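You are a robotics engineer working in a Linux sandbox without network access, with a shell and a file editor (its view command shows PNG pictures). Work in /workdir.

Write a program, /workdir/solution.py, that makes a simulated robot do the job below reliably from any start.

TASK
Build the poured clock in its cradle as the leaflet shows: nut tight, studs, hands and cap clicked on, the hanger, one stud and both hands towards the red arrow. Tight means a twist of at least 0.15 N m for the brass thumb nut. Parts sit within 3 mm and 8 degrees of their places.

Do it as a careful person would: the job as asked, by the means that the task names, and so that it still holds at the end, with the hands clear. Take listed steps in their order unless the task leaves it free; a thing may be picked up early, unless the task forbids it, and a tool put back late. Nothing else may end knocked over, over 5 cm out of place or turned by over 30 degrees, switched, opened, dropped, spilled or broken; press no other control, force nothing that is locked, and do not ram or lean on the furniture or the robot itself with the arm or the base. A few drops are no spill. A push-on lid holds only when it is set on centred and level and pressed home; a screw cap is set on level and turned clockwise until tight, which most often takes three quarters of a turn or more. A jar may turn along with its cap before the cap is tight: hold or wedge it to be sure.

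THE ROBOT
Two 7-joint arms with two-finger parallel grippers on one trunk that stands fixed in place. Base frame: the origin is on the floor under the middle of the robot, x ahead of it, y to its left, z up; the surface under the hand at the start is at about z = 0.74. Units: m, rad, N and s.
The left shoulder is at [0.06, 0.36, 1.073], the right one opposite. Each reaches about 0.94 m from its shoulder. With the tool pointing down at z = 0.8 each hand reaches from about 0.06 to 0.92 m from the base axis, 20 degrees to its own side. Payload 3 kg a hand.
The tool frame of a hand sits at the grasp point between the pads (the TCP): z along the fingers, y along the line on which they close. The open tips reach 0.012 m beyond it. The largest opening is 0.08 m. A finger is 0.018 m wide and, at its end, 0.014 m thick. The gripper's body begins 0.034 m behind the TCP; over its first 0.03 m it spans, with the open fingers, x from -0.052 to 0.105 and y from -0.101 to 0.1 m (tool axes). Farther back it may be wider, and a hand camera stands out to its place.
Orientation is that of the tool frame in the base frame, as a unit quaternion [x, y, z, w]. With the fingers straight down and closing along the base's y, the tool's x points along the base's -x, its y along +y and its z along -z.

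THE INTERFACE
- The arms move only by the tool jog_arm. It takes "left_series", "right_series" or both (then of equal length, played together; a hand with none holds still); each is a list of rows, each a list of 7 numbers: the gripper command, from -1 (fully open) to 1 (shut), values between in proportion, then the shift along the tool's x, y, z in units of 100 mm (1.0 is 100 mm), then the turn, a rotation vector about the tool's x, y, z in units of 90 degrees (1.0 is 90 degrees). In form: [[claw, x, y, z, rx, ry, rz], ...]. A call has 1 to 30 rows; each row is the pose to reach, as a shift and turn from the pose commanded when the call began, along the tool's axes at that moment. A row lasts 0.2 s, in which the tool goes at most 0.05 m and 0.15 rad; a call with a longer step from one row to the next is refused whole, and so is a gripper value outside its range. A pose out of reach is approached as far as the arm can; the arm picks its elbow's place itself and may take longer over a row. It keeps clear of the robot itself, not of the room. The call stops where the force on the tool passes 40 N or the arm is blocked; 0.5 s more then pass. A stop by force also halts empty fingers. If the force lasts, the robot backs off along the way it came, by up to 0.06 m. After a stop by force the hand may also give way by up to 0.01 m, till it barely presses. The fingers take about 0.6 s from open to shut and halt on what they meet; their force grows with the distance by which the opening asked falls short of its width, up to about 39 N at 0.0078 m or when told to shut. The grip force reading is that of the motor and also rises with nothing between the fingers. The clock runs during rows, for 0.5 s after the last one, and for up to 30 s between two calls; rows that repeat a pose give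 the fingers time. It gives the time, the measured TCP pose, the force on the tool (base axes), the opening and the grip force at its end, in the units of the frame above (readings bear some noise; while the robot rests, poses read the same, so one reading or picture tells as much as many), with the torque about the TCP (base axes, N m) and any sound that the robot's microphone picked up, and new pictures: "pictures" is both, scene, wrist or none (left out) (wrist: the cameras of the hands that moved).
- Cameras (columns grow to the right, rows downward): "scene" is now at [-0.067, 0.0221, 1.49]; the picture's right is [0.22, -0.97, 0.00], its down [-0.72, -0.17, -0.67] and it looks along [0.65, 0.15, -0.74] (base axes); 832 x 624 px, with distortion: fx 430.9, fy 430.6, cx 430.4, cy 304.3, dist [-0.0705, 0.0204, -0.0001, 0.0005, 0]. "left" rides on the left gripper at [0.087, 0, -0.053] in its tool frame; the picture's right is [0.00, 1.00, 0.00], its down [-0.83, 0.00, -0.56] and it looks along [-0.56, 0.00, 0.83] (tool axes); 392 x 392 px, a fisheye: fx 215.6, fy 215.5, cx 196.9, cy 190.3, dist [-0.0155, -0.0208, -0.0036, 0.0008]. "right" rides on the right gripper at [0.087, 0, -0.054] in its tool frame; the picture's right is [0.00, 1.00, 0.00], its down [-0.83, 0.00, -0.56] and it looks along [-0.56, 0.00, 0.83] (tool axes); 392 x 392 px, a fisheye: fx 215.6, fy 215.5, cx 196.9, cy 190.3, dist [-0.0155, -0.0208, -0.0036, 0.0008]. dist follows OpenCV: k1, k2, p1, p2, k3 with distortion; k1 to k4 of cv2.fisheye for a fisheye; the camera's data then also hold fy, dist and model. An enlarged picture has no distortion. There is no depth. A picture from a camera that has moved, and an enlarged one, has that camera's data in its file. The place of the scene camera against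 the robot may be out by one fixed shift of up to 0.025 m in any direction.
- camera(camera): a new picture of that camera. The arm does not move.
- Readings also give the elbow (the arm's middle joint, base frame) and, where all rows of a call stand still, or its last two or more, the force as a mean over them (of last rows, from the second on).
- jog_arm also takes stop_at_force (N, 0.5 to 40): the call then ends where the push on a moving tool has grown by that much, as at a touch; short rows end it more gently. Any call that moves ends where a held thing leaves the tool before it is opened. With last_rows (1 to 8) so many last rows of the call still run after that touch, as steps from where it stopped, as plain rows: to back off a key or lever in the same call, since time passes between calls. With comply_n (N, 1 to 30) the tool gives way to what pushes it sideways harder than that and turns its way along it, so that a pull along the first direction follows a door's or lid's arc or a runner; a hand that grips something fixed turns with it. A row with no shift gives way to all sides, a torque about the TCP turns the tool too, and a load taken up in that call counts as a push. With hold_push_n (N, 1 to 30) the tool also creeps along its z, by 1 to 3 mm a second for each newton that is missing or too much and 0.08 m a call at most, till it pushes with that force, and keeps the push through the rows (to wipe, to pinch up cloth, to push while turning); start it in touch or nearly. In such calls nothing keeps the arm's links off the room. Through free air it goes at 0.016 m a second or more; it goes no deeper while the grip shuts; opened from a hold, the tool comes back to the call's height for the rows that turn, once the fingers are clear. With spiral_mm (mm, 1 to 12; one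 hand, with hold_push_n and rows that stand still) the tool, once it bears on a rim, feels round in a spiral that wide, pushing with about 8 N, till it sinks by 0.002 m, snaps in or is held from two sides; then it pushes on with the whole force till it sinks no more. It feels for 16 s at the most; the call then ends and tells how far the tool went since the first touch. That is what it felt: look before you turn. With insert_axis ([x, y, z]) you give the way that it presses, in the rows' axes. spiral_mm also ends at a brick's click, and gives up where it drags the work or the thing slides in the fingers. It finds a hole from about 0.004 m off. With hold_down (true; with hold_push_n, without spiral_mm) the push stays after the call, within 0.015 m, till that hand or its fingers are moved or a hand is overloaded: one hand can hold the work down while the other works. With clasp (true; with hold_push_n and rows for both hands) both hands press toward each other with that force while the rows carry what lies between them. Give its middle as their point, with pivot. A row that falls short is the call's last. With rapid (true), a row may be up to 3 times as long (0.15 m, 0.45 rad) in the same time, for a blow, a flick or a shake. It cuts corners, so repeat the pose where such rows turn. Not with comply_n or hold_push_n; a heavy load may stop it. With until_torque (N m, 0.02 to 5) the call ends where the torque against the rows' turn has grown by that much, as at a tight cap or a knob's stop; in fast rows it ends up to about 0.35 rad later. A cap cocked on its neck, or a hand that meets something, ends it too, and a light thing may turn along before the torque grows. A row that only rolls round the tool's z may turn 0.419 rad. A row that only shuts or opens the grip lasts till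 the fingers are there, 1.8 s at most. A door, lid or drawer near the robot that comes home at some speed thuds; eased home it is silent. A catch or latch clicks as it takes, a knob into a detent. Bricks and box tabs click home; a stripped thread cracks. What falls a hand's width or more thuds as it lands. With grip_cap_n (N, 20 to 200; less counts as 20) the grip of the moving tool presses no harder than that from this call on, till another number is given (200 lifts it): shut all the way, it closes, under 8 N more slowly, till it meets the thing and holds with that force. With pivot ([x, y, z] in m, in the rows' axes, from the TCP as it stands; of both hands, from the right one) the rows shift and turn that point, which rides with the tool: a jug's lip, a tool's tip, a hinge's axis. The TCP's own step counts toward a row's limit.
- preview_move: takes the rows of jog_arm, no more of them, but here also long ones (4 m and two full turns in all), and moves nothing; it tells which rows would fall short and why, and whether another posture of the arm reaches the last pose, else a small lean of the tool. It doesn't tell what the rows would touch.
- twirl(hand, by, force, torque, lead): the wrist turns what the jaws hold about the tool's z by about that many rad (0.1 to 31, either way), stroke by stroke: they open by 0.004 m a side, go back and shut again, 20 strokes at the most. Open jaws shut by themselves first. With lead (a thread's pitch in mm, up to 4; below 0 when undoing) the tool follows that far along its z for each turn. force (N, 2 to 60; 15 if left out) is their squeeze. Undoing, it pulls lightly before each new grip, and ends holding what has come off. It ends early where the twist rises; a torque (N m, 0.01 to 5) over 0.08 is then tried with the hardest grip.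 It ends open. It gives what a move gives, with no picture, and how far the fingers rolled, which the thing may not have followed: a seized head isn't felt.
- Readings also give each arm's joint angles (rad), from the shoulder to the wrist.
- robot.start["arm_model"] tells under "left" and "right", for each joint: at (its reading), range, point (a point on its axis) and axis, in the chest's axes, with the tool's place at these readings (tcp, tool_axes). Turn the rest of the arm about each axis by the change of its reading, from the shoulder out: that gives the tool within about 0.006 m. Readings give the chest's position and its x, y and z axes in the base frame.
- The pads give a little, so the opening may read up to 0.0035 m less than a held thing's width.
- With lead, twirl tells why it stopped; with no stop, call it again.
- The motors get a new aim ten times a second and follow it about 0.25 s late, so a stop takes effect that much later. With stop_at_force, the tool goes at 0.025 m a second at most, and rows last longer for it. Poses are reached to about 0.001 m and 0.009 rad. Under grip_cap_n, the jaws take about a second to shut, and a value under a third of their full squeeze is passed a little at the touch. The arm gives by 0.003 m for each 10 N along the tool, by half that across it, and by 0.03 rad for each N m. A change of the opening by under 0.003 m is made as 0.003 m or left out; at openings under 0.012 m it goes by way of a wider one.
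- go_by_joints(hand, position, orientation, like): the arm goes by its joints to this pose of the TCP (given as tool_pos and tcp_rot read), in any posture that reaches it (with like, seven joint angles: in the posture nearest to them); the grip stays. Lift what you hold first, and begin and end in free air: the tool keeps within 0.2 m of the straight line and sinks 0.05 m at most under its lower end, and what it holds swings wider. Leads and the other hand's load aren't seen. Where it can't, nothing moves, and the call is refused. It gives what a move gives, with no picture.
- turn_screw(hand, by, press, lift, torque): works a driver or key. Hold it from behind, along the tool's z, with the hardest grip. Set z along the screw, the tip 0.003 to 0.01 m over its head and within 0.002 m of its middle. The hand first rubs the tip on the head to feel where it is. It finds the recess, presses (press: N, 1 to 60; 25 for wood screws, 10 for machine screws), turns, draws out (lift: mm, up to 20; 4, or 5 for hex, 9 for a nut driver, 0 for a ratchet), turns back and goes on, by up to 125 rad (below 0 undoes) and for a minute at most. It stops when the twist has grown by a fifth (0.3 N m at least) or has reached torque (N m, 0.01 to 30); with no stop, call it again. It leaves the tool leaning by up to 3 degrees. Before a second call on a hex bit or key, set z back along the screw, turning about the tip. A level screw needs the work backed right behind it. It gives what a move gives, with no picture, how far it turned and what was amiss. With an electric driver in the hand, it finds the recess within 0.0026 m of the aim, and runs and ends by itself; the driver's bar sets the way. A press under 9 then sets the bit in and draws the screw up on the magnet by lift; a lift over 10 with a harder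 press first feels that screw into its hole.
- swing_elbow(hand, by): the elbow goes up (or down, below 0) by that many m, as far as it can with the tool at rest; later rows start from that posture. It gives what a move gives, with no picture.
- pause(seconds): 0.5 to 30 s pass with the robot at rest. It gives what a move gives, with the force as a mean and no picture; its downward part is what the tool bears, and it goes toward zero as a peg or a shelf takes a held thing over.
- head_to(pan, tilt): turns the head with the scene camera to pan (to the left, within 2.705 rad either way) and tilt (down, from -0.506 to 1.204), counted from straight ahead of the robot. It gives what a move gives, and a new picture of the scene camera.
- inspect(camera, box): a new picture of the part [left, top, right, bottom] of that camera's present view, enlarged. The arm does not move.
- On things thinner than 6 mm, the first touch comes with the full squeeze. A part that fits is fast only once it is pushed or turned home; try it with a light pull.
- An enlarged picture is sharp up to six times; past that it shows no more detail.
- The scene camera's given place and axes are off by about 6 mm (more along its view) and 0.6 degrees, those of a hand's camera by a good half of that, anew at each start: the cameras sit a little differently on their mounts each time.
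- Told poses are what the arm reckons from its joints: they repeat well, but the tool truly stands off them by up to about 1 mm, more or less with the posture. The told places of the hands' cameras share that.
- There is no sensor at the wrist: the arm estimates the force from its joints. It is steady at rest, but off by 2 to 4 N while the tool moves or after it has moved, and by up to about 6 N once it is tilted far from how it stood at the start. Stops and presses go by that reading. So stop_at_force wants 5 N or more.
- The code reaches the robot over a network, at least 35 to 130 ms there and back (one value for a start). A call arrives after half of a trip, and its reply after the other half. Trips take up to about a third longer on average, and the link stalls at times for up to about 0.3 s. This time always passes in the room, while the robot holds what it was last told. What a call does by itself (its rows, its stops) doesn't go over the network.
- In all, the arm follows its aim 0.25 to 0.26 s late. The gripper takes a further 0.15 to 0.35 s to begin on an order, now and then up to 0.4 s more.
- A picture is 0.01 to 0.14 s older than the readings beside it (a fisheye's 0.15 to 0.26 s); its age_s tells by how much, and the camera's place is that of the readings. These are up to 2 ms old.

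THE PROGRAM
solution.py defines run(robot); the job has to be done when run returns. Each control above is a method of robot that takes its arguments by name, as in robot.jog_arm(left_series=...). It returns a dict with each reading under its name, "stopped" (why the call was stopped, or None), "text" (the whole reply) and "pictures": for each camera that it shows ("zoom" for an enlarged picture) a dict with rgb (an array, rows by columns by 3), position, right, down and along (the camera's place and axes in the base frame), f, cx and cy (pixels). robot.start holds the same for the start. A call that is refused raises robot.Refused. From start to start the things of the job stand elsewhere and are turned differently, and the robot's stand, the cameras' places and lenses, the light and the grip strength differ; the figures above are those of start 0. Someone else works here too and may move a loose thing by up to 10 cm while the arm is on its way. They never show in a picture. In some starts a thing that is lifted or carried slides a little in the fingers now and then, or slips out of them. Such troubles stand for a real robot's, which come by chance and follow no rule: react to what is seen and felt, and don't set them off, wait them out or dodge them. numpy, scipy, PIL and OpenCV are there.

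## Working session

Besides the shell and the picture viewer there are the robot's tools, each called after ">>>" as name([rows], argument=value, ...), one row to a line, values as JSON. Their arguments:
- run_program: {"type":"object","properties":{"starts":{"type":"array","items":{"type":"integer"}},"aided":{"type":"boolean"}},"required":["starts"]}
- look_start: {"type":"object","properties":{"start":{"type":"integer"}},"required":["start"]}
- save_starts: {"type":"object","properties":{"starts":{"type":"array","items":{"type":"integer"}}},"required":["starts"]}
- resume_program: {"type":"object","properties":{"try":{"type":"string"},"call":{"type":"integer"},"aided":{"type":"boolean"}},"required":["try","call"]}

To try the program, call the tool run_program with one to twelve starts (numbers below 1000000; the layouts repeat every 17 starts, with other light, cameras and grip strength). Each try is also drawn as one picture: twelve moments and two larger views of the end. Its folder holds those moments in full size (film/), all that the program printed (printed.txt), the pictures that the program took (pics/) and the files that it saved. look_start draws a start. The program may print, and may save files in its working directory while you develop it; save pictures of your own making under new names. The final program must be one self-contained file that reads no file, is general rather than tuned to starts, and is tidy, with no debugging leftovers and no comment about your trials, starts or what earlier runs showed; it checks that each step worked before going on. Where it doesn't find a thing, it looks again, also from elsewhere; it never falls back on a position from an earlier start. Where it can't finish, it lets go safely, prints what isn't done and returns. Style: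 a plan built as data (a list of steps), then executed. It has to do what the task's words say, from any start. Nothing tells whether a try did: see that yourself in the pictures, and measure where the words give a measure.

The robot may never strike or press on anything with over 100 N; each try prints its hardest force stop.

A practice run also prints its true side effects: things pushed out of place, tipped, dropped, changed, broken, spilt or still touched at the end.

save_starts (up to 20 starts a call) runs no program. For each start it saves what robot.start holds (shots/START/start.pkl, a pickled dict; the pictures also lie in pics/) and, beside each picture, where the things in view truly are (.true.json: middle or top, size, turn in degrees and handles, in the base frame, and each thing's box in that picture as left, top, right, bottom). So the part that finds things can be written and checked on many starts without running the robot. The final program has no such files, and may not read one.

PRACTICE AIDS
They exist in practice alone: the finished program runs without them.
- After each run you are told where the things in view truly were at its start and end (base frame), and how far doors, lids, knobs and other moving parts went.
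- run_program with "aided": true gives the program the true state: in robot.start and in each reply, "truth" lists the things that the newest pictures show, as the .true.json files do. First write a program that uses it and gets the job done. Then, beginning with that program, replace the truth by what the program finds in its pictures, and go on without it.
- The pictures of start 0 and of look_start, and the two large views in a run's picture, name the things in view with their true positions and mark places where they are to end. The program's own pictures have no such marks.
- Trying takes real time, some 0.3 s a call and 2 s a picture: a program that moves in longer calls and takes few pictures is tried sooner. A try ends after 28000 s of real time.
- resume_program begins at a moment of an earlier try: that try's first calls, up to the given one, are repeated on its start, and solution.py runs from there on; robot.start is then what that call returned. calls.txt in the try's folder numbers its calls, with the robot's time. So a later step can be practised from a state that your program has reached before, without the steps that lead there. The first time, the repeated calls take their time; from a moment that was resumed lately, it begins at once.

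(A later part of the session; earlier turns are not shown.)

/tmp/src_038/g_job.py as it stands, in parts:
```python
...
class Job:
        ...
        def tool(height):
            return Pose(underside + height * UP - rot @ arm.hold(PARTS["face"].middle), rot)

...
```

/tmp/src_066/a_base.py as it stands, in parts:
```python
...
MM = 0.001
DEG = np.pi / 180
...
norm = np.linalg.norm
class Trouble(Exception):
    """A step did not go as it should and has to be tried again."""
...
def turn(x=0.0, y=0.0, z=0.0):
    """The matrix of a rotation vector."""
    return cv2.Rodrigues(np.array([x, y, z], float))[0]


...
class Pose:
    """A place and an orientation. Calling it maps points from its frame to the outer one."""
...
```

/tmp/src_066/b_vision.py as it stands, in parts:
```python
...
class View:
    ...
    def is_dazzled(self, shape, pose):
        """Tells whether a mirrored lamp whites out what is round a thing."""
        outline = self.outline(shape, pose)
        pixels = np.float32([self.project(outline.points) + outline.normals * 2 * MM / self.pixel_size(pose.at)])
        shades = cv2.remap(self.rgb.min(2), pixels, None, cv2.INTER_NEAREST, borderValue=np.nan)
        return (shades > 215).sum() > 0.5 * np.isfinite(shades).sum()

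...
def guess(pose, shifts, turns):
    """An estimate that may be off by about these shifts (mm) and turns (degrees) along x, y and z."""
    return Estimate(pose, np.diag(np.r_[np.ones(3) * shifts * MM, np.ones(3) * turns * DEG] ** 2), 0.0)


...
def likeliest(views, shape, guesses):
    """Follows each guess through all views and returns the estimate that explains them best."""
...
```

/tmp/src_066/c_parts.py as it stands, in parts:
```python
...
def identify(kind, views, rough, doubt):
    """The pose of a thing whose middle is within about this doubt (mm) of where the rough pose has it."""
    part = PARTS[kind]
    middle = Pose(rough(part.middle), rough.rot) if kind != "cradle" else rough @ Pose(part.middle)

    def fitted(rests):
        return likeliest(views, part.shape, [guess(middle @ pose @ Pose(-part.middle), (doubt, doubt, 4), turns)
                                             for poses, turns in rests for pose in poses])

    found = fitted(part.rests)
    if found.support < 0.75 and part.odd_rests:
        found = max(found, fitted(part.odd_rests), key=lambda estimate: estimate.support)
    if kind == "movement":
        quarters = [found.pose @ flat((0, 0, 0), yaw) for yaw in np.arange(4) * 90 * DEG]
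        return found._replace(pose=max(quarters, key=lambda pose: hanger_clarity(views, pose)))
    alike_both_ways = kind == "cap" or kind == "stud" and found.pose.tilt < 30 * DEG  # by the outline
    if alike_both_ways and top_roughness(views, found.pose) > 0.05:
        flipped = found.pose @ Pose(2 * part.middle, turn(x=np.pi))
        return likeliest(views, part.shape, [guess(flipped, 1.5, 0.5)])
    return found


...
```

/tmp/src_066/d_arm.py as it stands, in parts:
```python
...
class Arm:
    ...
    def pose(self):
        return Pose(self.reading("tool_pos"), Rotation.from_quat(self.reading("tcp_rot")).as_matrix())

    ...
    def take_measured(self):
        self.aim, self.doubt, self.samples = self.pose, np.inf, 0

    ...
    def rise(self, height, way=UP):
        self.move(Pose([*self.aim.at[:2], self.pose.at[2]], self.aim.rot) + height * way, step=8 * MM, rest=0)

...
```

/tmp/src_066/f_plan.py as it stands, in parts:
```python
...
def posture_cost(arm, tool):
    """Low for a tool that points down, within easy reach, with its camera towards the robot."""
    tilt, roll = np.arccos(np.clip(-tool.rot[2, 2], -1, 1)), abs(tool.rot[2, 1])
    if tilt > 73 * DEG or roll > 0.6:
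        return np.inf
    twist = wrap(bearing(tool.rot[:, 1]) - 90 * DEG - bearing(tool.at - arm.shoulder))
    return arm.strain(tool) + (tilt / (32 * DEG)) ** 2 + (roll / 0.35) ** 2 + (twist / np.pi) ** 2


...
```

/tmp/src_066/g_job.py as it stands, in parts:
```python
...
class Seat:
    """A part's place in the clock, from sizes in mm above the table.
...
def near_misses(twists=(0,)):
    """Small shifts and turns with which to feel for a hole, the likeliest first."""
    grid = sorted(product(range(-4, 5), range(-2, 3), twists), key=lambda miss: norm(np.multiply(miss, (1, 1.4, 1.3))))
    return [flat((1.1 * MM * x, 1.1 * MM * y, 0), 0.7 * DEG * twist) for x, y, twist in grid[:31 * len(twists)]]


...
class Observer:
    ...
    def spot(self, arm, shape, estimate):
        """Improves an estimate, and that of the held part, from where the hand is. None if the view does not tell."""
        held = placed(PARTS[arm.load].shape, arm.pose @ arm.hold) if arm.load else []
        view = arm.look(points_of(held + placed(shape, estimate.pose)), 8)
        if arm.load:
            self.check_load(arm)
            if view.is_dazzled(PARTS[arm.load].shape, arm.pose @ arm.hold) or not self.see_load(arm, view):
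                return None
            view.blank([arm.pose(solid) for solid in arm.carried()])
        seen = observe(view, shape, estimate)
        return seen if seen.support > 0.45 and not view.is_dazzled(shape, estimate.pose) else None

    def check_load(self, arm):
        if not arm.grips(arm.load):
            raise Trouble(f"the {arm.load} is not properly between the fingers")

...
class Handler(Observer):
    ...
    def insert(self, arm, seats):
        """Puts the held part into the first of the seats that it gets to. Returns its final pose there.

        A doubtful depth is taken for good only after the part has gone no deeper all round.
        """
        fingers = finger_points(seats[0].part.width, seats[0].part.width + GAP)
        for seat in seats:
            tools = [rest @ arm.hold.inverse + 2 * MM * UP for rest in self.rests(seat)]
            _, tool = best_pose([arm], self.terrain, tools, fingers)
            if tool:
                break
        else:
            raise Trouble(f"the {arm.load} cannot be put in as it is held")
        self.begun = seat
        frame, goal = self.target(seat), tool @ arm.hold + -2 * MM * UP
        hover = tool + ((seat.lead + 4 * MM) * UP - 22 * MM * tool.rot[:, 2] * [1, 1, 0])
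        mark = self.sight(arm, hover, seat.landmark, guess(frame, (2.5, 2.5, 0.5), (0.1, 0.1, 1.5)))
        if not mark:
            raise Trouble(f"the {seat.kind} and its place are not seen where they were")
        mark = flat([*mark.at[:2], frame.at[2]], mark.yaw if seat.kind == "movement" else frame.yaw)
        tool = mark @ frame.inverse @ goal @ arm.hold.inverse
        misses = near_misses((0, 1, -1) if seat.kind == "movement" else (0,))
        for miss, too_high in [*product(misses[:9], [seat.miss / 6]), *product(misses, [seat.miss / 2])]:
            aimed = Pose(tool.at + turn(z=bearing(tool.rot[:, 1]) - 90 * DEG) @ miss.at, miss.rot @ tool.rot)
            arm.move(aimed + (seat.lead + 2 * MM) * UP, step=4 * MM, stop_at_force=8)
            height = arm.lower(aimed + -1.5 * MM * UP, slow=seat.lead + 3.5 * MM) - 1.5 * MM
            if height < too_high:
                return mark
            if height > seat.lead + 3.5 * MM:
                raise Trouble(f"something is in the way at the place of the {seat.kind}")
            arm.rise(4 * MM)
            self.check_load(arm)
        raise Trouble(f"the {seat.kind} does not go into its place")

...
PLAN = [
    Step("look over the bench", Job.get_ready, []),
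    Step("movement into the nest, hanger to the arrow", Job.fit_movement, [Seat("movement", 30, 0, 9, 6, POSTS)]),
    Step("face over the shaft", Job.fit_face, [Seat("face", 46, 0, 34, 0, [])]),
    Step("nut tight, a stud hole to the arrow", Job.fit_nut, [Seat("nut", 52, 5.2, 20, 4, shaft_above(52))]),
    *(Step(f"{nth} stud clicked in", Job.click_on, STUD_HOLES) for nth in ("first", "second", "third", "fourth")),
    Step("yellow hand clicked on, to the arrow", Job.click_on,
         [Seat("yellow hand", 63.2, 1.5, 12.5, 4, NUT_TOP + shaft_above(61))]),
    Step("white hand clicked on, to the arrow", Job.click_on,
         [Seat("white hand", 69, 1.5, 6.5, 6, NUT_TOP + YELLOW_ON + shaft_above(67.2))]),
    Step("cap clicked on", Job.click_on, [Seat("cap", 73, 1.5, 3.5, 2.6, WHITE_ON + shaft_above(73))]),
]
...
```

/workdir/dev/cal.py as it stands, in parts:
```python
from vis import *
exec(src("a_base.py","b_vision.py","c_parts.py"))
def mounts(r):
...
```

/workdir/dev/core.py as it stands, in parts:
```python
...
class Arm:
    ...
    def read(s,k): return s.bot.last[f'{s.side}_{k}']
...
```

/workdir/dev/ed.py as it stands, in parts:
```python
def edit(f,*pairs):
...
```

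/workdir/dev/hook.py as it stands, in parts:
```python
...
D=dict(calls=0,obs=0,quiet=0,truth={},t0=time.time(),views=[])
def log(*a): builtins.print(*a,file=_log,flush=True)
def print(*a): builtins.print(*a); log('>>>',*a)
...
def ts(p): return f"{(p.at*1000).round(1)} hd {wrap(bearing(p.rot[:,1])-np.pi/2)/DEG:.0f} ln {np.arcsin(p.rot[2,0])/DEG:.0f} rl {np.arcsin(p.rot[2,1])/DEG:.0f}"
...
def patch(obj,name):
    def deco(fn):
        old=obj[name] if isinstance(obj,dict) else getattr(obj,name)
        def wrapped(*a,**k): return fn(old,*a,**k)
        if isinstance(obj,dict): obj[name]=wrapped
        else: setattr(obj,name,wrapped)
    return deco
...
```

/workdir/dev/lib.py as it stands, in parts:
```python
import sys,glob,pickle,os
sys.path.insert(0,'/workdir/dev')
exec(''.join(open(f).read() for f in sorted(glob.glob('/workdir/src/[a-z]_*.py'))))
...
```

View /tmp/m.png

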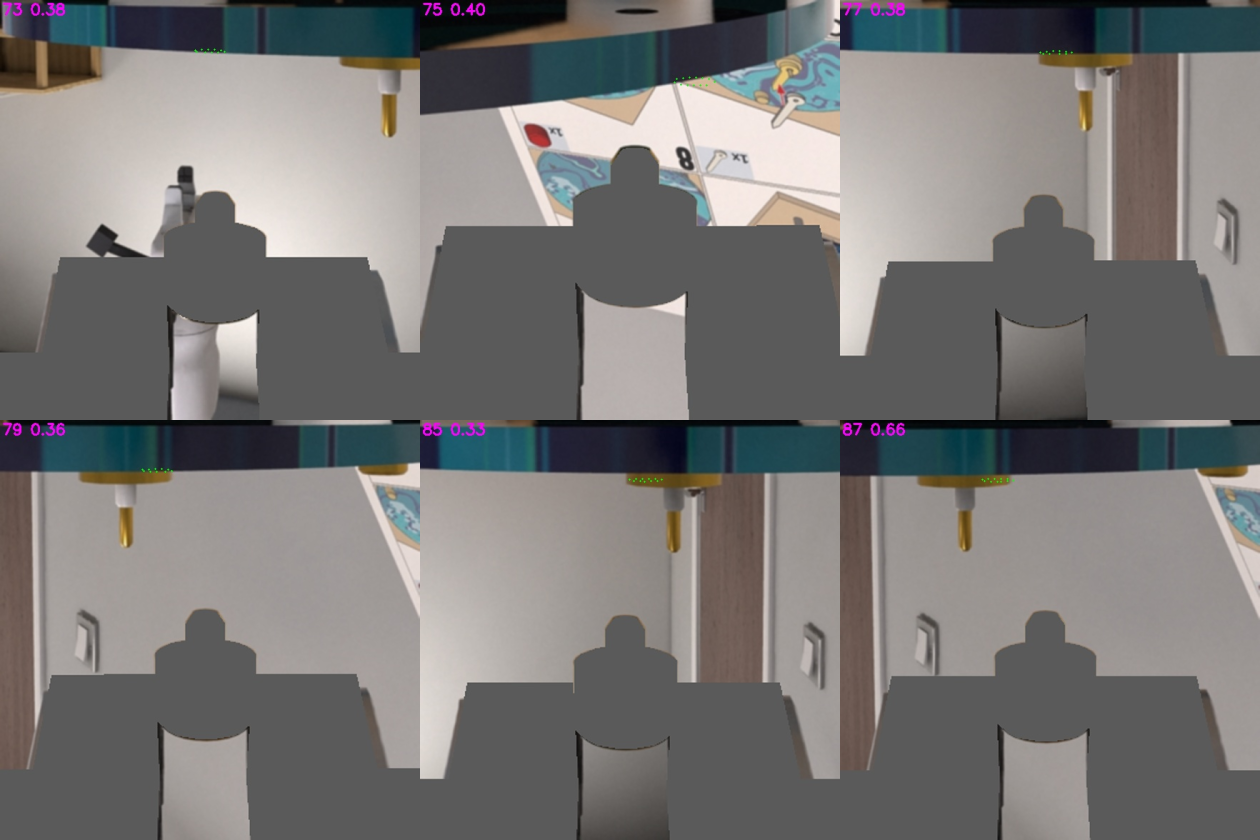

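```bash
cd /workdir; grep -h "route.*cost" runs/0[56]*/log.txt | sed 's/.*pick .*ln \([-0-9]*\) rl .*place \[[ ]*[-0-9.]* *[-0-9.]* *\([0-9.]*\) *\].*ln \([-0-9]*\) rl.*/\1 \2 \3/' | awk '{printf "%d %s %d\n", 10*int(($1+105)/10)-100, ($2>785?"seat":"table"), 10*int(($3+105)/10)-100}' | sort | uniq -c | sort -k3,3 -k4,4n -k2,2n | awk '{printf "%s:%s/%s/%s  ",$1,$2,$3,$4}'; echo; W=200 dev/lg 065_start254 4 7 | grep "route\|>>>\|=== \|ident" | head -40
```

```text
2:30/seat/-60  1:0/seat/-50  1:40/seat/-50  36:50/seat/-40  4:-30/seat/-30  1:0/seat/-30  1:10/seat/-30  1:20/seat/-30  32:-20/seat/-20  101:-10/seat/-10  2:30/seat/-10  1:40/seat/-10  15:-30/seat/0  4:-20/seat/0  9:-10/seat/0  585:0/seat/0  13:10/seat/0  1:30/seat/0  1:-10/seat/10  1:0/seat/10  8:10/seat/10  2:20/seat/20  2:-20/seat/30  1:40/seat/40  1:50/seat/50  108:-20/seat/70  1:40/table/-30  1:-10/table/-20  6:50/table/-20  1:-20/table/-10  16:0/table/0  1:20/table/10  1:30/table/10  1:-50/table/20  4:-40/table/40  1:10/table/40  5:-30/table/50  21:-20/table/50  
=== step 4 at call 167 real 554s: first stud clicked in
 obs42 fitted<identify s0.86 [646.8 -171.3 754.6] y0.0 t0.0 d[4.4 -1.6 0.2] || stud[647, -171, 756]y-15t0 white[635, -140, 759]y3t0
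 route 0.7s left cost 0.69 mid [2,0,9.6] pick [646.9 -171.6 768.8] hd -60 ln -10 rl 0 place [722.6 135,807.3] hd -16 ln -10 rl 0
=== step 5 at call 211 real 635s: second stud clicked in
 obs52 fitted<identify s0.86 [693.7 -38.7 754.5] y0.0 t0.0 d[1.1 0.7 0.1] || stud[694, -38, 756]y155t0 yellow[623, -80, 759]y3t0
 route 1.6s left cost 0.22 mid [0,0,8.9] pick [693.7 -38.7 767.8] hd -30 ln 0 rl 0 place [669.8 49,806.4] hd -31 ln 0 rl 0
=== step 6 at call 257 real 724s: third stud clicked in
 obs62 fitted<identify s0.68 [681.7 -248.5 754.6] y0.0 t0.1 d[1,0.8 0.2] || stud[682, -248, 756]y-28t0 stud[723, -246, 756]y-119t0
 obs64 fitted<identify s0.90 [681.7 -248.5 762.2] y-134.7 t175.5 d[2.5 0.9 7.5] || stud[682, -248, 756]y-28t0 stud[723, -246, 756]y-119t0
 route 0.3s none
 route 0.2s none
 route 14.2s left cost 6.96 mid [-4,0,11] pick [394.7 5.3 755.5] hd -45 ln -20 rl 0 place [640.9 195.3 805,] hd 59 ln 70 rl 0
 route 0.8s right cost 3.39 mid [0,0,10.3] pick [687.8 -252.2 765.7] hd -30 ln 41 rl 2 place [403.6 -3.6 757.4] hd 135 ln -30 rl 0
 obs68 fitted<identify s0.82 [395.8 -2.3 746.8] y130.5 t90.3 d[1.2 3.7 1.4] || stud[397, -3, 746]y136t90 yellow[623, -80, 759]y3t0
 route 6.1s left cost 8.18 mid [4,0,13.1] pick [406.1 -12.3 755.7] hd -44 ln 30 rl 0 place [628.2 192.5 807.5] hd -31 ln -60 rl 0
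>>> third stud clicked in: the stud and its place are not seen where they were
>>> third stud clicked in: the stud and its place are not seen where they were
 obs88 fitted<identify s0.20 [633.7 208.2 791.6] y0.5 t90.0 d[-2.5 20.6 -1.6] || nut[654, 119, 796]y56t0 movement[645, 117, 794]y-167t0
 obs90 fitted<identify s0.20 [633.6 208.2 791.7] y-128.5 t94.4 d[-3,22.2 -1.8] || nut[654, 119, 796]y56t0 movement[645, 117, 794]y-167t0
 obs92 fitted<identify s0.38 [397.1 2.5 748.5] y145.4 t90.1 d[0.5 3.5 3.1] || stud[460, 30, 747]y134t90 yellow[623, -80, 759]y3t0
 obs94 fitted<identify s0.46 [396.9 2.5 748.8] y76.3 t96.0 d[1.1 3.5 3.1] || stud[460, 30, 747]y134t90 yellow[623, -80, 759]y3t0
>>> third stud clicked in: the stud is not where it was seen
 obs96 fitted<identify s0.17 [637.1 184.3 793.5] y94.4 t90.0 d[0.9 -3.4 0.3] || nut[654, 119, 796]y56t0 movement[645, 117, 794]y-167t0
 obs98 fitted<identify s0.21 [661.3 207.7 794.3] y-27.5 t151.7 d[24.7 21.6 0.9] || nut[654, 119, 796]y56t0 face[653, 118, 789]y13t0
 obs100 fitted<identify s0.83 [461.2 28.3 746.4] y-31.6 t90.1 d[5.7 -1.7 1,] || stud[460, 30, 747]y134t90 yellow[623, -80, 759]y3t0
 route 3.9s left cost 7.01 mid [-4,0,11] pick [453,36.9 755.4] hd -46 ln -20 rl 0 place [640.9 195.3 805,] hd 59 ln 70 rl 0
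=== step 7 at call 407 real 1073s: fourth stud clicked in
 obs108 fitted<identify s0.69 [722.8 -246.3 754.2] y0.0 t0.1 d[3.4 -1.6 0.2] || stud[723, -246, 756]y-119t0 cap[750, -149, 753]y15t0
 obs110 fitted<identify s0.79 [722.4 -245.6 754.6] y131.6 t8.6 d[4.7 0.9 0.1] || stud[723, -246, 756]y-119t0 cap[750, -149, 753]y15t0
 route 0.7s right cost 0.44 mid [0,0,8.9] pick [722.7 -247.5 767.7] hd 57 ln -6 rl 6 place [583.7 101.6 806.4] hd 44 ln 0 rl 0
=== step 8 at call 452 real 1168s: yellow hand clicked on, to the arrow
```

```bash
cd /workdir; dev/ob 065_start254 "[62,63,64,65,108,109]" 3 420; grep -c "" /dev/null; grep -h "identify.*tilt 1[78]" runs/0[56]*/log.txt | grep "identify<" | sed 's/  */ /g' | cut -c1-150 | head -50
```

```text
0
 obs204 identify<measure s0.85 [707. 200.6 801.6] yaw -0.0 tilt 179.9 d[-0. -0. -0.5] || cap[708, 201, 796]y166t180 stud[724, 224, 794]y86t0
 obs247 identify<measure s0.86 [690.4 125.2 801.7] yaw 0.0 tilt 179.9 d[-0. -0. -0.5] || cap[691, 126, 796]y132t180 yellow[695, 157, 805]y172t0
 obs68 identify<measure s0.85 [ 802.9 -279.9 758. ] yaw -0.0 tilt 179.8 d[ 0. 0. -0.7] || stud[803, -280, 756]y-34t180 white[689, -248, 759]y4t0
 obs157 identify<measure s0.88 [779.5 -72.7 749.4] yaw 0.0 tilt 179.9 d[-0. 0. -0.5] || cap[780, -73, 745]y0t180 stud[690, 5, 794]y-78t0
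 obs164 identify<measure s0.91 [459.9 0.2 749.4] yaw 0.0 tilt 179.9 d[-0. 0. -0.5]
 obs155 identify<measure s0.91 [ 815.3 -166.8 748.9] yaw 0.0 tilt 179.9 d[-0.1 -0.1 -0.4]
 obs170 identify<measure s0.84 [ 820.4 -269.2 758.7] yaw -0.0 tilt 179.9 d[-0. 0. -0.5]
 obs198 identify<measure s0.92 [458.1 -0.7 749.1] yaw -0.0 tilt 179.8 d[-0. 0. -0.5]
 obs84 identify<measure s0.86 [ 642. -424.4 748.8] yaw -0.0 tilt 179.9 d[ 0. -0. -0.7]
 obs79 identify<measure s0.72 [721.9 -31.8 801.9] yaw -77.8 tilt 179.8 d[-0.1 0. -0.6] || stud[723, -32, 799]y59t180 nut[708, 39, 796]y119t0
 obs153 identify<measure s0.90 [ 713.7 -198.4 749.8] yaw -0.0 tilt 179.9 d[-0. -0. -0.5]
 obs70 identify<measure s0.78 [ 767.8 -142.7 771. ] yaw 0.0 tilt 179.8 d[-0.2 -0.3 -0.2] || stud[768, -142, 768]y81t180 stud[810, -58, 794]y65t0
 obs100 identify<measure s0.83 [ 538.5 -130.8 749.6] yaw 0.0 tilt 179.9 d[-0. 0. -0.7] || stud[539, -131, 747]y-29t180 yellow[690, -235, 759]y0t0
 obs114 identify<measure s0.79 [ 767.8 -142.1 770.7] yaw -0.0 tilt 179.9 d[-0.2 -0. -0.3] || stud[768, -142, 768]y81t180 stud[725, -110, 794]y-16t0
 obs120 identify<measure s0.76 [ 768.2 -142. 769.8] yaw 0.0 tilt 179.9 d[-0.6 -1. 0.9] || stud[768, -142, 768]y81t180 stud[725, -110, 794]y-16t0
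 obs74 identify<measure s0.85 [ 812.5 -485.1 749.5] yaw -0.0 tilt 180.0 d[ 0. 0. -0.7] || stud[813, -485, 747]y60t180 stud[867, -398, 756]y122t0
 obs50 identify<measure s0.87 [ 770.9 -253.4 758.2] yaw -0.0 tilt 179.9 d[-0. -0. -0.7] || stud[771, -254, 756]y145t180 stud[803, -280, 756]y-34t180
 obs77 identify<measure s0.86 [ 803.2 -279.7 757.8] yaw -0.0 tilt 179.9 d[ 0. -0. -0.7] || stud[803, -280, 756]y-34t180 white[689, -247, 759]y4t0
 obs20 identify<measure s0.91 [ 679.2 -392.9 749.4] yaw -0.0 tilt 179.8 d[-0. 0. -0.5] || cap[680, -393, 744]y162t180 stud[637, 31, 794]y-9t0
 obs74 identify<measure s0.88 [ 896.1 -134.3 750. ] yaw 0.0 tilt 179.9 d[-0.1 -0. -0.5] || stud[898, -134, 747]y-105t180 white[691, -184, 759]y1t0
 obs56 identify<measure s0.88 [ 732.6 -192.5 758. ] yaw -0.0 tilt 179.9 d[-0. 0. -0.7] || stud[734, -191, 756]y-70t180 cap[686, -169, 753]y4t0
 obs77 identify<measure s0.89 [ 896.5 -133.7 750.3] yaw 0.0 tilt 179.9 d[-0.1 -0. -0.5] || stud[898, -134, 747]y-105t180 cap[752, -148, 753]y-118t0
 obs115 identify<measure s0.54 [728.8 -12.4 752.2] yaw 0.0 tilt 179.6 d[-0.1 -0.1 -0.3] || cap[729, -12, 747]y-45t138 stud[734, 24, 794]y-3t0
 obs123 identify<measure s0.61 [728.7 -12.7 752.9] yaw 0.0 tilt 179.8 d[-0.1 -0.1 -0.3] || cap[729, -12, 747]y-45t138 stud[734, 24, 794]y-3t0
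 obs64 identify<measure s0.86 [ 773.5 -210.7 758.5] yaw 0.0 tilt 179.9 d[-0. -0. -0.7] || stud[774, -210, 756]y-38t180 yellow[690, -235, 759]y0t0
 obs64 identify<measure s0.88 [ 812.1 -484. 749.6] yaw -0.0 tilt 180.0 d[-0. 0. -0.7] || stud[813, -486, 747]y60t180 stud[867, -398, 756]y122t0
 obs76 identify<measure s0.84 [ 803.2 -279.1 757.8] yaw -0.0 tilt 179.9 d[-0. -0. -0.7] || stud[803, -280, 756]y-34t180 cap[806, -340, 753]y-74t0
 obs66 identify<measure s0.84 [ 802.8 -278.9 758.3] yaw -0.0 tilt 179.9 d[-0. -0. -0.7] || stud[803, -280, 756]y-34t180 cap[806, -340, 753]y-74t0
 obs62 identify<measure s0.86 [787.7 -89.6 758.6] yaw 0.0 tilt 180.0 d[-0. -0. -0.7] || stud[788, -89, 756]y119t180 yellow[681, -125, 759]y1t0
 obs100 identify<measure s0.85 [ 812.2 -485.7 748.3] yaw 0.0 tilt 179.9 d[ 0. 0. -0.7] || stud[813, -485, 747]y60t180 stud[867, -398, 756]y122t0
 obs58 identify<measure s0.85 [ 554.1 -174.6 757.7] yaw -0.0 tilt 179.9 d[-0. -0. -0.7] || stud[554, -174, 756]y-79t180 white[649, -145, 759]y0t0
 obs64 identify<measure s0.87 [ 812.3 -485.4 748.7] yaw -0.0 tilt 180.0 d[ 0. 0. -0.7] || stud[813, -485, 747]y60t180 stud[867, -398, 756]y122t0
 obs78 identify<measure s0.86 [ 803.2 -279.7 758.3] yaw 0.0 tilt 179.9 d[ 0. 0. -0.7] || stud[803, -280, 756]y-34t180 white[689, -247, 759]y4t0
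```

View /tmp/m.png

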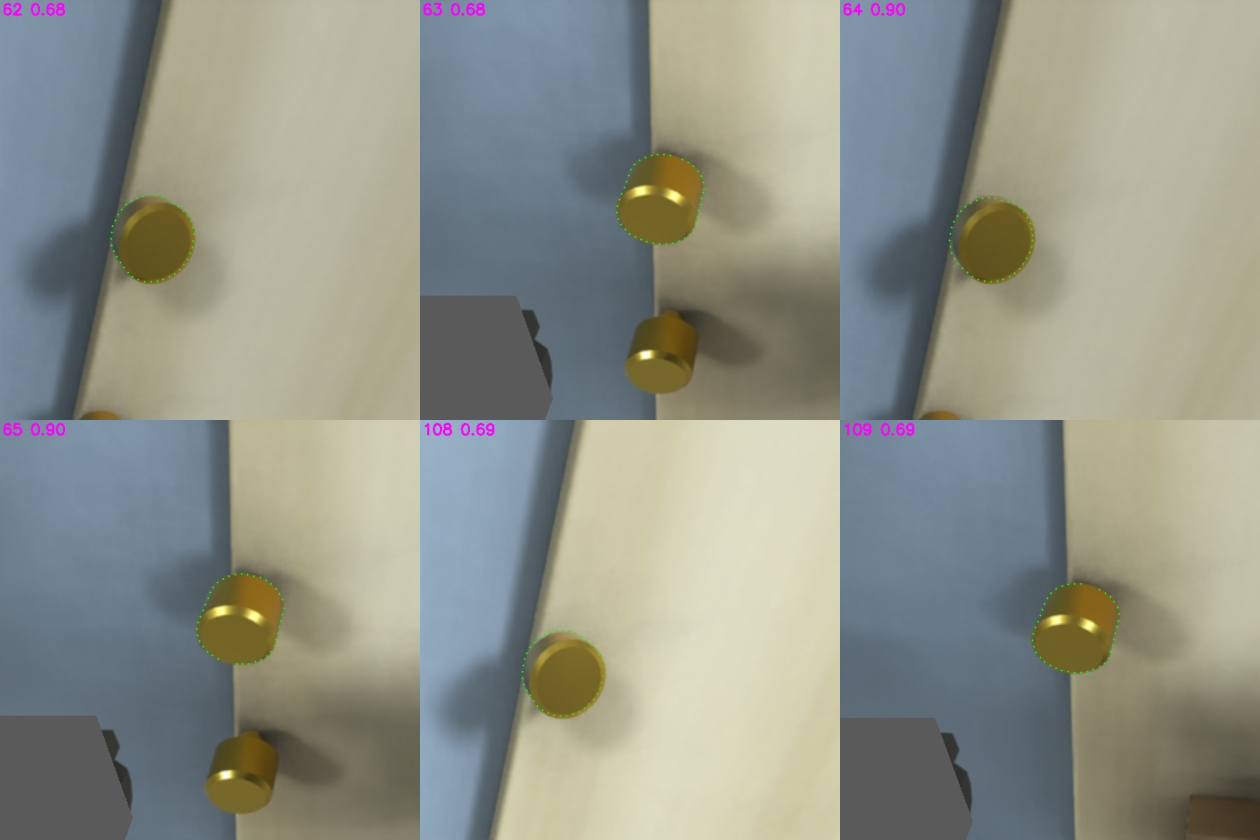

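```bash
cd /workdir; cat dev/ed.py dev/x_drop.py dev/drops dev/lib.py; cat > /tmp/e.py <<'E'
import sys; sys.path.insert(0,'/workdir/dev')
from ed import edit
edit('g_job.py',
("""        A doubtful depth is taken for good only after the part has gone no deeper all round.
""","""        A doubtful depth is taken for good once the part has stayed clearly higher beside it, or gone no deeper
        all round.
"""),
("""        misses = near_misses((0, 1, -1) if seat.kind == "movement" else (0,))
""","""        misses, ledge = near_misses((0, 1, -1) if seat.kind == "movement" else (0,)), 0.0
"""),
("""            if height < too_high:
                return mark
""","""            if height < max(too_high, ledge - 0.7 * seat.miss):
                return mark
"""),
("""            arm.rise(4 * MM)
            self.check_load(arm)
""","""            if height < seat.miss + 2.5 * MM:
                ledge = max(ledge, height)
            arm.rise(4 * MM)
            self.check_load(arm)
"""),
('Seat("yellow hand", 63.2, 1.5, 12.5, 4,','Seat("yellow hand", 63.2, 1.5, 12.5, 3.4,'),
('Seat("cap", 73, 1.5, 3.5, 2.6,','Seat("cap", 73, 1.5, 3.5, 3,'),
("        return seen if seen.support > 0.45 and not view.is_dazzled(shape, estimate.pose) else None",
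 "        is_clear = seen.support > (0.52 if arm.load else 0.45) and not view.is_dazzled(shape, estimate.pose)\n        return seen if is_clear else None"),
)
edit('f_plan.py',
('''    """Low for a tool that points down, within easy reach, with its camera towards the robot."""
    tilt, roll = np.arccos(np.clip(-tool.rot[2, 2], -1, 1)), abs(tool.rot[2, 1])
    if tilt > 73 * DEG or roll > 0.6:
''','''    """Low for a tool that points down, within easy reach, with its camera towards the robot and above the work."""
    tilt, roll = np.arccos(np.clip(-tool.rot[2, 2], -1, 1)), abs(tool.rot[2, 1])
    if tilt > 73 * DEG or roll > 0.6 or tool.rot[2, 0] < -np.sin(48 * DEG):
'''))
E
python3 /tmp/e.py
```

```text
def edit(f,*pairs):
    f='/workdir/src/'+f if '/' not in f else f
    s=open(f).read()
    for p in pairs:
        assert s.count(p[0])==1,(s.count(p[0]),p[0])
        if len(p)==2: s=s.replace(*p)
        else:
            i=s.index(p[0]); j=s.index(p[1],i); s=s[:i]+p[2]+s[j:]
    open(f,'w').write(s)
DROPS={1:2,2:1}
@patch(_Job,'carry_out')
def _(old,self,step):
    i=[s is step for s in PLAN].index(True); D['todrop']=DROPS.get(i,0)
    D.setdefault('rng',np.random.default_rng(int(1e4*sum(D['start']['left_tool_pos']))+SEED))
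    return old(self,step) or i>=4
@patch(Arm,'follow')
def _(old,self,poses,openings=None,touching=False,**k):
    if self.load and D.get('todrop') and sys._getframe(2).f_code.co_name=='travel' and len(poses)>8:
        D['todrop']-=1; n=int(D['rng'].integers(1,min(9,len(poses)-5))); kind=self.load; w=min(WIDEST,self.reading('grip_width')+(0.04 if kind=='face' else 0.012))
        self.load=None
        old(self,poses[:n+3],[self.opening]*n+[w]*3,True); self.take_measured(); D['dropped']=1; D['kind']=kind
        log(f"   DROP {kind} at {ts(self.pose)}")
        raise Trouble(f"the {kind} was dropped")
    return old(self,poses,openings,touching,**k)
SEED=3
#!/usr/bin/env python3
import sys,glob,re
for d in sorted(glob.glob('/workdir/runs/'+sys.argv[1]+'*')):
    print('##',d.split('/')[-1]); out=[]
    L=open(d+'/log.txt').read().split('\n'); call=0
    for i,l in enumerate(L):
        m=re.match(r'(\d+) \d+s',l)
        if m: call=int(m[1])
        if l.startswith('=== step'):
            if len(out)>1: print(' '.join(out))
            out=['S'+l.split()[2]]
        elif 'TRUE' in l:
            t=l.split('TRUE')[1].strip().replace(', ',',')
            out.append(f"\n   @{call} "+(t if len(t)<60 else 'studs')+' ->')
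        elif l.startswith('>>>') and 'was dropped' not in l and ': ' in l:
            t=l.split(': ',1)[1]; t=re.sub(r'(the )?(yellow hand|white hand|cap|stud|nut|movement) ?','',t)[:22]
            if out[-1].startswith(t): out[-1]+='+'
            else: out.append(t+';')
        elif re.match(r'\d+ \d+s grip<close_on<shift|rise<shift_clear',l) and out[0]!='S3': 
            if out[-1].startswith('SHIFT'): out[-1]+='+'
            else: out.append('SHIFT')
        elif ' snap' in l and not out[-1]=='ok': out.append('ok')
    print(' '.join(out))
import sys,glob,pickle,os
sys.path.insert(0,'/workdir/dev')
exec(''.join(open(f).read() for f in sorted(glob.glob('/workdir/src/[a-z]_*.py'))))
np.set_printoptions(precision=2, suppress=True, linewidth=200)
from mont import mont
def rundir(s): return sorted(glob.glob('/workdir/runs/*'+s))[-1]
def load(run,i):
    vs,shape,gs=pickle.load(open(f'{rundir(run)}/obs/{i:03d}.pkl','rb')); views=[]
    for d in vs:
        v=View.__new__(View); v.camera=Pose(*d['cam']); v.focal=d['f']; v.middle=d['m']; v.maps={}
        v.rgb=d['rgb'].astype(np.float32); v.rgb[(d['rgb']==0).all(2)]=np.nan; views.append(v)
    return views,shape,[Estimate(Pose(a,r),c,0) for a,r,c in gs]
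def ps(p): return f"{(p.at*1000).round(1)} yaw {p.yaw/DEG:.1f} tilt {p.tilt/DEG:.1f}"
def draw(view,shape,pose,tag='',margin=8,size=600,spacing=5):
    px=view.project(pose(points_of(shape))); m=margin*MM/view.pixel_size(pose.at)
    c=(px.min(0)+px.max(0))/2; h=np.ptp(px,axis=0).max()/2+m; k=size/(2*h)
    M=np.array([[k,0,size/2-k*c[0]],[0,k,size/2-k*c[1]]])
    im=cv2.warpAffine(np.nan_to_num(view.rgb,nan=90).clip(0,255).astype(np.uint8),M,(size,size),flags=cv2.INTER_CUBIC)
    for p in view.project(view.outline(shape,pose,spacing).points):
        q=M@[*p,1]
        if abs(q).max()<3000: cv2.circle(im,tuple(q.round().astype(int).tolist()),1,(0,255,0),-1)
    cv2.putText(im,tag,(3,20),0,0.7,(255,0,255),2); return im
def tune(make,p0,cases,step=0.3,rounds=3):
    """cases: list of (views,guess). coordinate search on mean squared edge offsets"""
    def score(p):
        sh=make(*p); t=0
        for views,g in cases:
            e=g
            for v in views: e=observe(v,sh,e)
            for v in views:
                o=v.outline(sh,e.pose,2); off,cl,vis=v.edges(o,5); t+=(cl/(1+(off/1.0)**2)).sum()/(vis.sum()+5)
        return t/sum(len(c[0]) for c in cases)
    p=list(p0); best=score(p)
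    for r in range(rounds):
        for i in range(len(p)):
            for sg in (1,-1):
                while True:
                    q=list(p); q[i]+=sg*step; s=score(q)
                    if s<=best: break
                    p,best=q,s
        step/=2
    return np.round(p,2),best
```

```bash
cd /workdir; cat > /tmp/e.py <<'E'
import sys; sys.path.insert(0,'/workdir/dev')
from ed import edit
edit('c_parts.py',
("""    alike_both_ways = kind == "cap" or kind == "stud" and found.pose.tilt < 30 * DEG  # by the outline
""","""    overturn = Pose(2 * part.middle, turn(x=np.pi))
    if kind == "stud" and found.pose.tilt > 165 * DEG:
        found = found._replace(pose=found.pose @ overturn)
    alike_both_ways = kind == "cap" or kind == "stud" and found.pose.tilt < 30 * DEG  # by the outline
"""),
("""        flipped = found.pose @ Pose(2 * part.middle, turn(x=np.pi))
        return likeliest(views, part.shape, [guess(flipped, 1.5, 0.5)])
""","""        return likeliest(views, part.shape, [guess(found.pose @ overturn, 1.5, 0.5)])
"""))
E
python3 /tmp/e.py; python3 - <<'E'
import glob,re
for f in sorted(glob.glob('/workdir/runs/0[456]*/log.txt')):
    L=open(f).read().split('\n'); t0=None
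    for i,l in enumerate(L):
        m=re.match(r'\d+ (\d+)s rise<pick . \[ *(\S+) +(\S+)',l)
        if m: t0=int(m[1]); p0=(float(m[2]),float(m[3]))
        m=re.match(r'\d+ (\d+)s (\S+) . \[ *(\S+) +(\S+) +([\d.]+).*row (\d+).*left the tool',l)
        if m:
            k=[x for x in L[i:i+4] if 'slipped' in x]
            if k and t0: print(k[0].split('the ')[-2].split(' has')[0][:4],f"{int(m[1])-t0}s r{m[6]} d{((float(m[3])-p0[0])**2+(float(m[4])-p0[1])**2)**.5:.0f} z{float(m[5]):.0f}",end=' | ')
E
```

```text
stud 1s r5 d21 z870 | stud 2s r9 d132 z870 | nut 2s r9 d206 z835 | nut 2s r7 d159 z826 | yell 1s r5 d69 z819 | yell 2s r5 d68 z820 | stud 2s r5 d33 z869 | move 4s r15 d120 z840 | move 2s r5 d57 z840 | stud 3s r10 d51 z870 | cap 2s r7 d54 z844 | nut 61s r9 d257 z802 | nut 2s r5 d63 z820 | stud 19s r21 d239 z947 | stud 2s r10 d171 z870 | whit 1s r6 d96 z821 | move 3s r13 d202 z840 | cap 4s r14 d218 z835 | stud 0s r4 d0 z798 | nut 4s r16 d317 z839 | move 381s r26 d244 z958 | nut 1s r3 d37 z814 | stud 1s r5 d37 z869 | nut 7s r11 d303 z870 | cap 3s r11 d207 z834 | stud 6s r26 d447 z773 | cap 2s r7 d103 z830 | cap 2s r9 d58 z870 | nut 0s r4 d0 z788 | nut 2s r9 d93 z824 | stud 2s r4 d3 z868 | stud 2s r6 d48 z870 | move 0s r4 d0 z783 | nut 1s r5 d78 z819 | nut 1s r1 d0 z798 | stud 220s r27 d4 z808 | stud 2s r7 d79 z870 | nut 2s r5 d71 z817 | stud 2s r10 d202 z820 | stud 3s r12 d220 z870 | nut 3s r10 d154 z833 | stud 4s r15 d315 z840 | stud 88s r24 d367 z827 | stud 2s r6 d29 z840 | stud 0s r4 d0 z799 | cap 2s r7 d107 z824 | move 2s r4 d24 z840 | nut 8s r13 d360 z858 | 
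```

```bash
cd /workdir; cat > dev/x_mdrop.py <<'E'
@patch(_Job,'carry_out')
def _(old,self,step):
    i=[s is step for s in PLAN].index(True); D['todrop']=NDROP*(i==1); D['job']=self
    D.setdefault('rng',np.random.default_rng(int(1e4*sum(D['start']['left_tool_pos']))+SEED))
    return old(self,step)
@patch(Arm,'follow')
def _(old,self,poses,openings=None,touching=False,**k):
    if self.load and D.get('todrop') and sys._getframe(2).f_code.co_name=='travel' and sys._getframe(3).f_code.co_name=='sight' and len(poses)>8:
        j=D['job']; face=j.head.survey.things['face'][0].at
        nearf=[n for n,p in enumerate(poses[:-4]) if norm((p.at-face)[:2])<0.115]
        nearc=[n for n,p in enumerate(poses[:-4]) if 0.02<norm((p.at-j.clock.at)[:2])<0.14]
        c=nearf if nearf and D['rng'].random()<0.8 else nearc or [2]
        D['todrop']-=1; n=int(D['rng'].choice(c)); kind=self.load
        self.load=None
        old(self,poses[:n+1]+[poses[n]]*4,[self.opening]*(n+1)+[0.075]*4,True); self.take_measured(); D['dropped']=1; D['kind']=kind
        log(f"   DROP {kind} at {ts(self.pose)}")
        raise Trouble(f"the {kind} was dropped")
    return old(self,poses,openings,touching,**k)
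SEED=3; NDROP=1
E
EXTRA=dev/x_mdrop.py dev/mk 1 3
```

```text
(no output)
```

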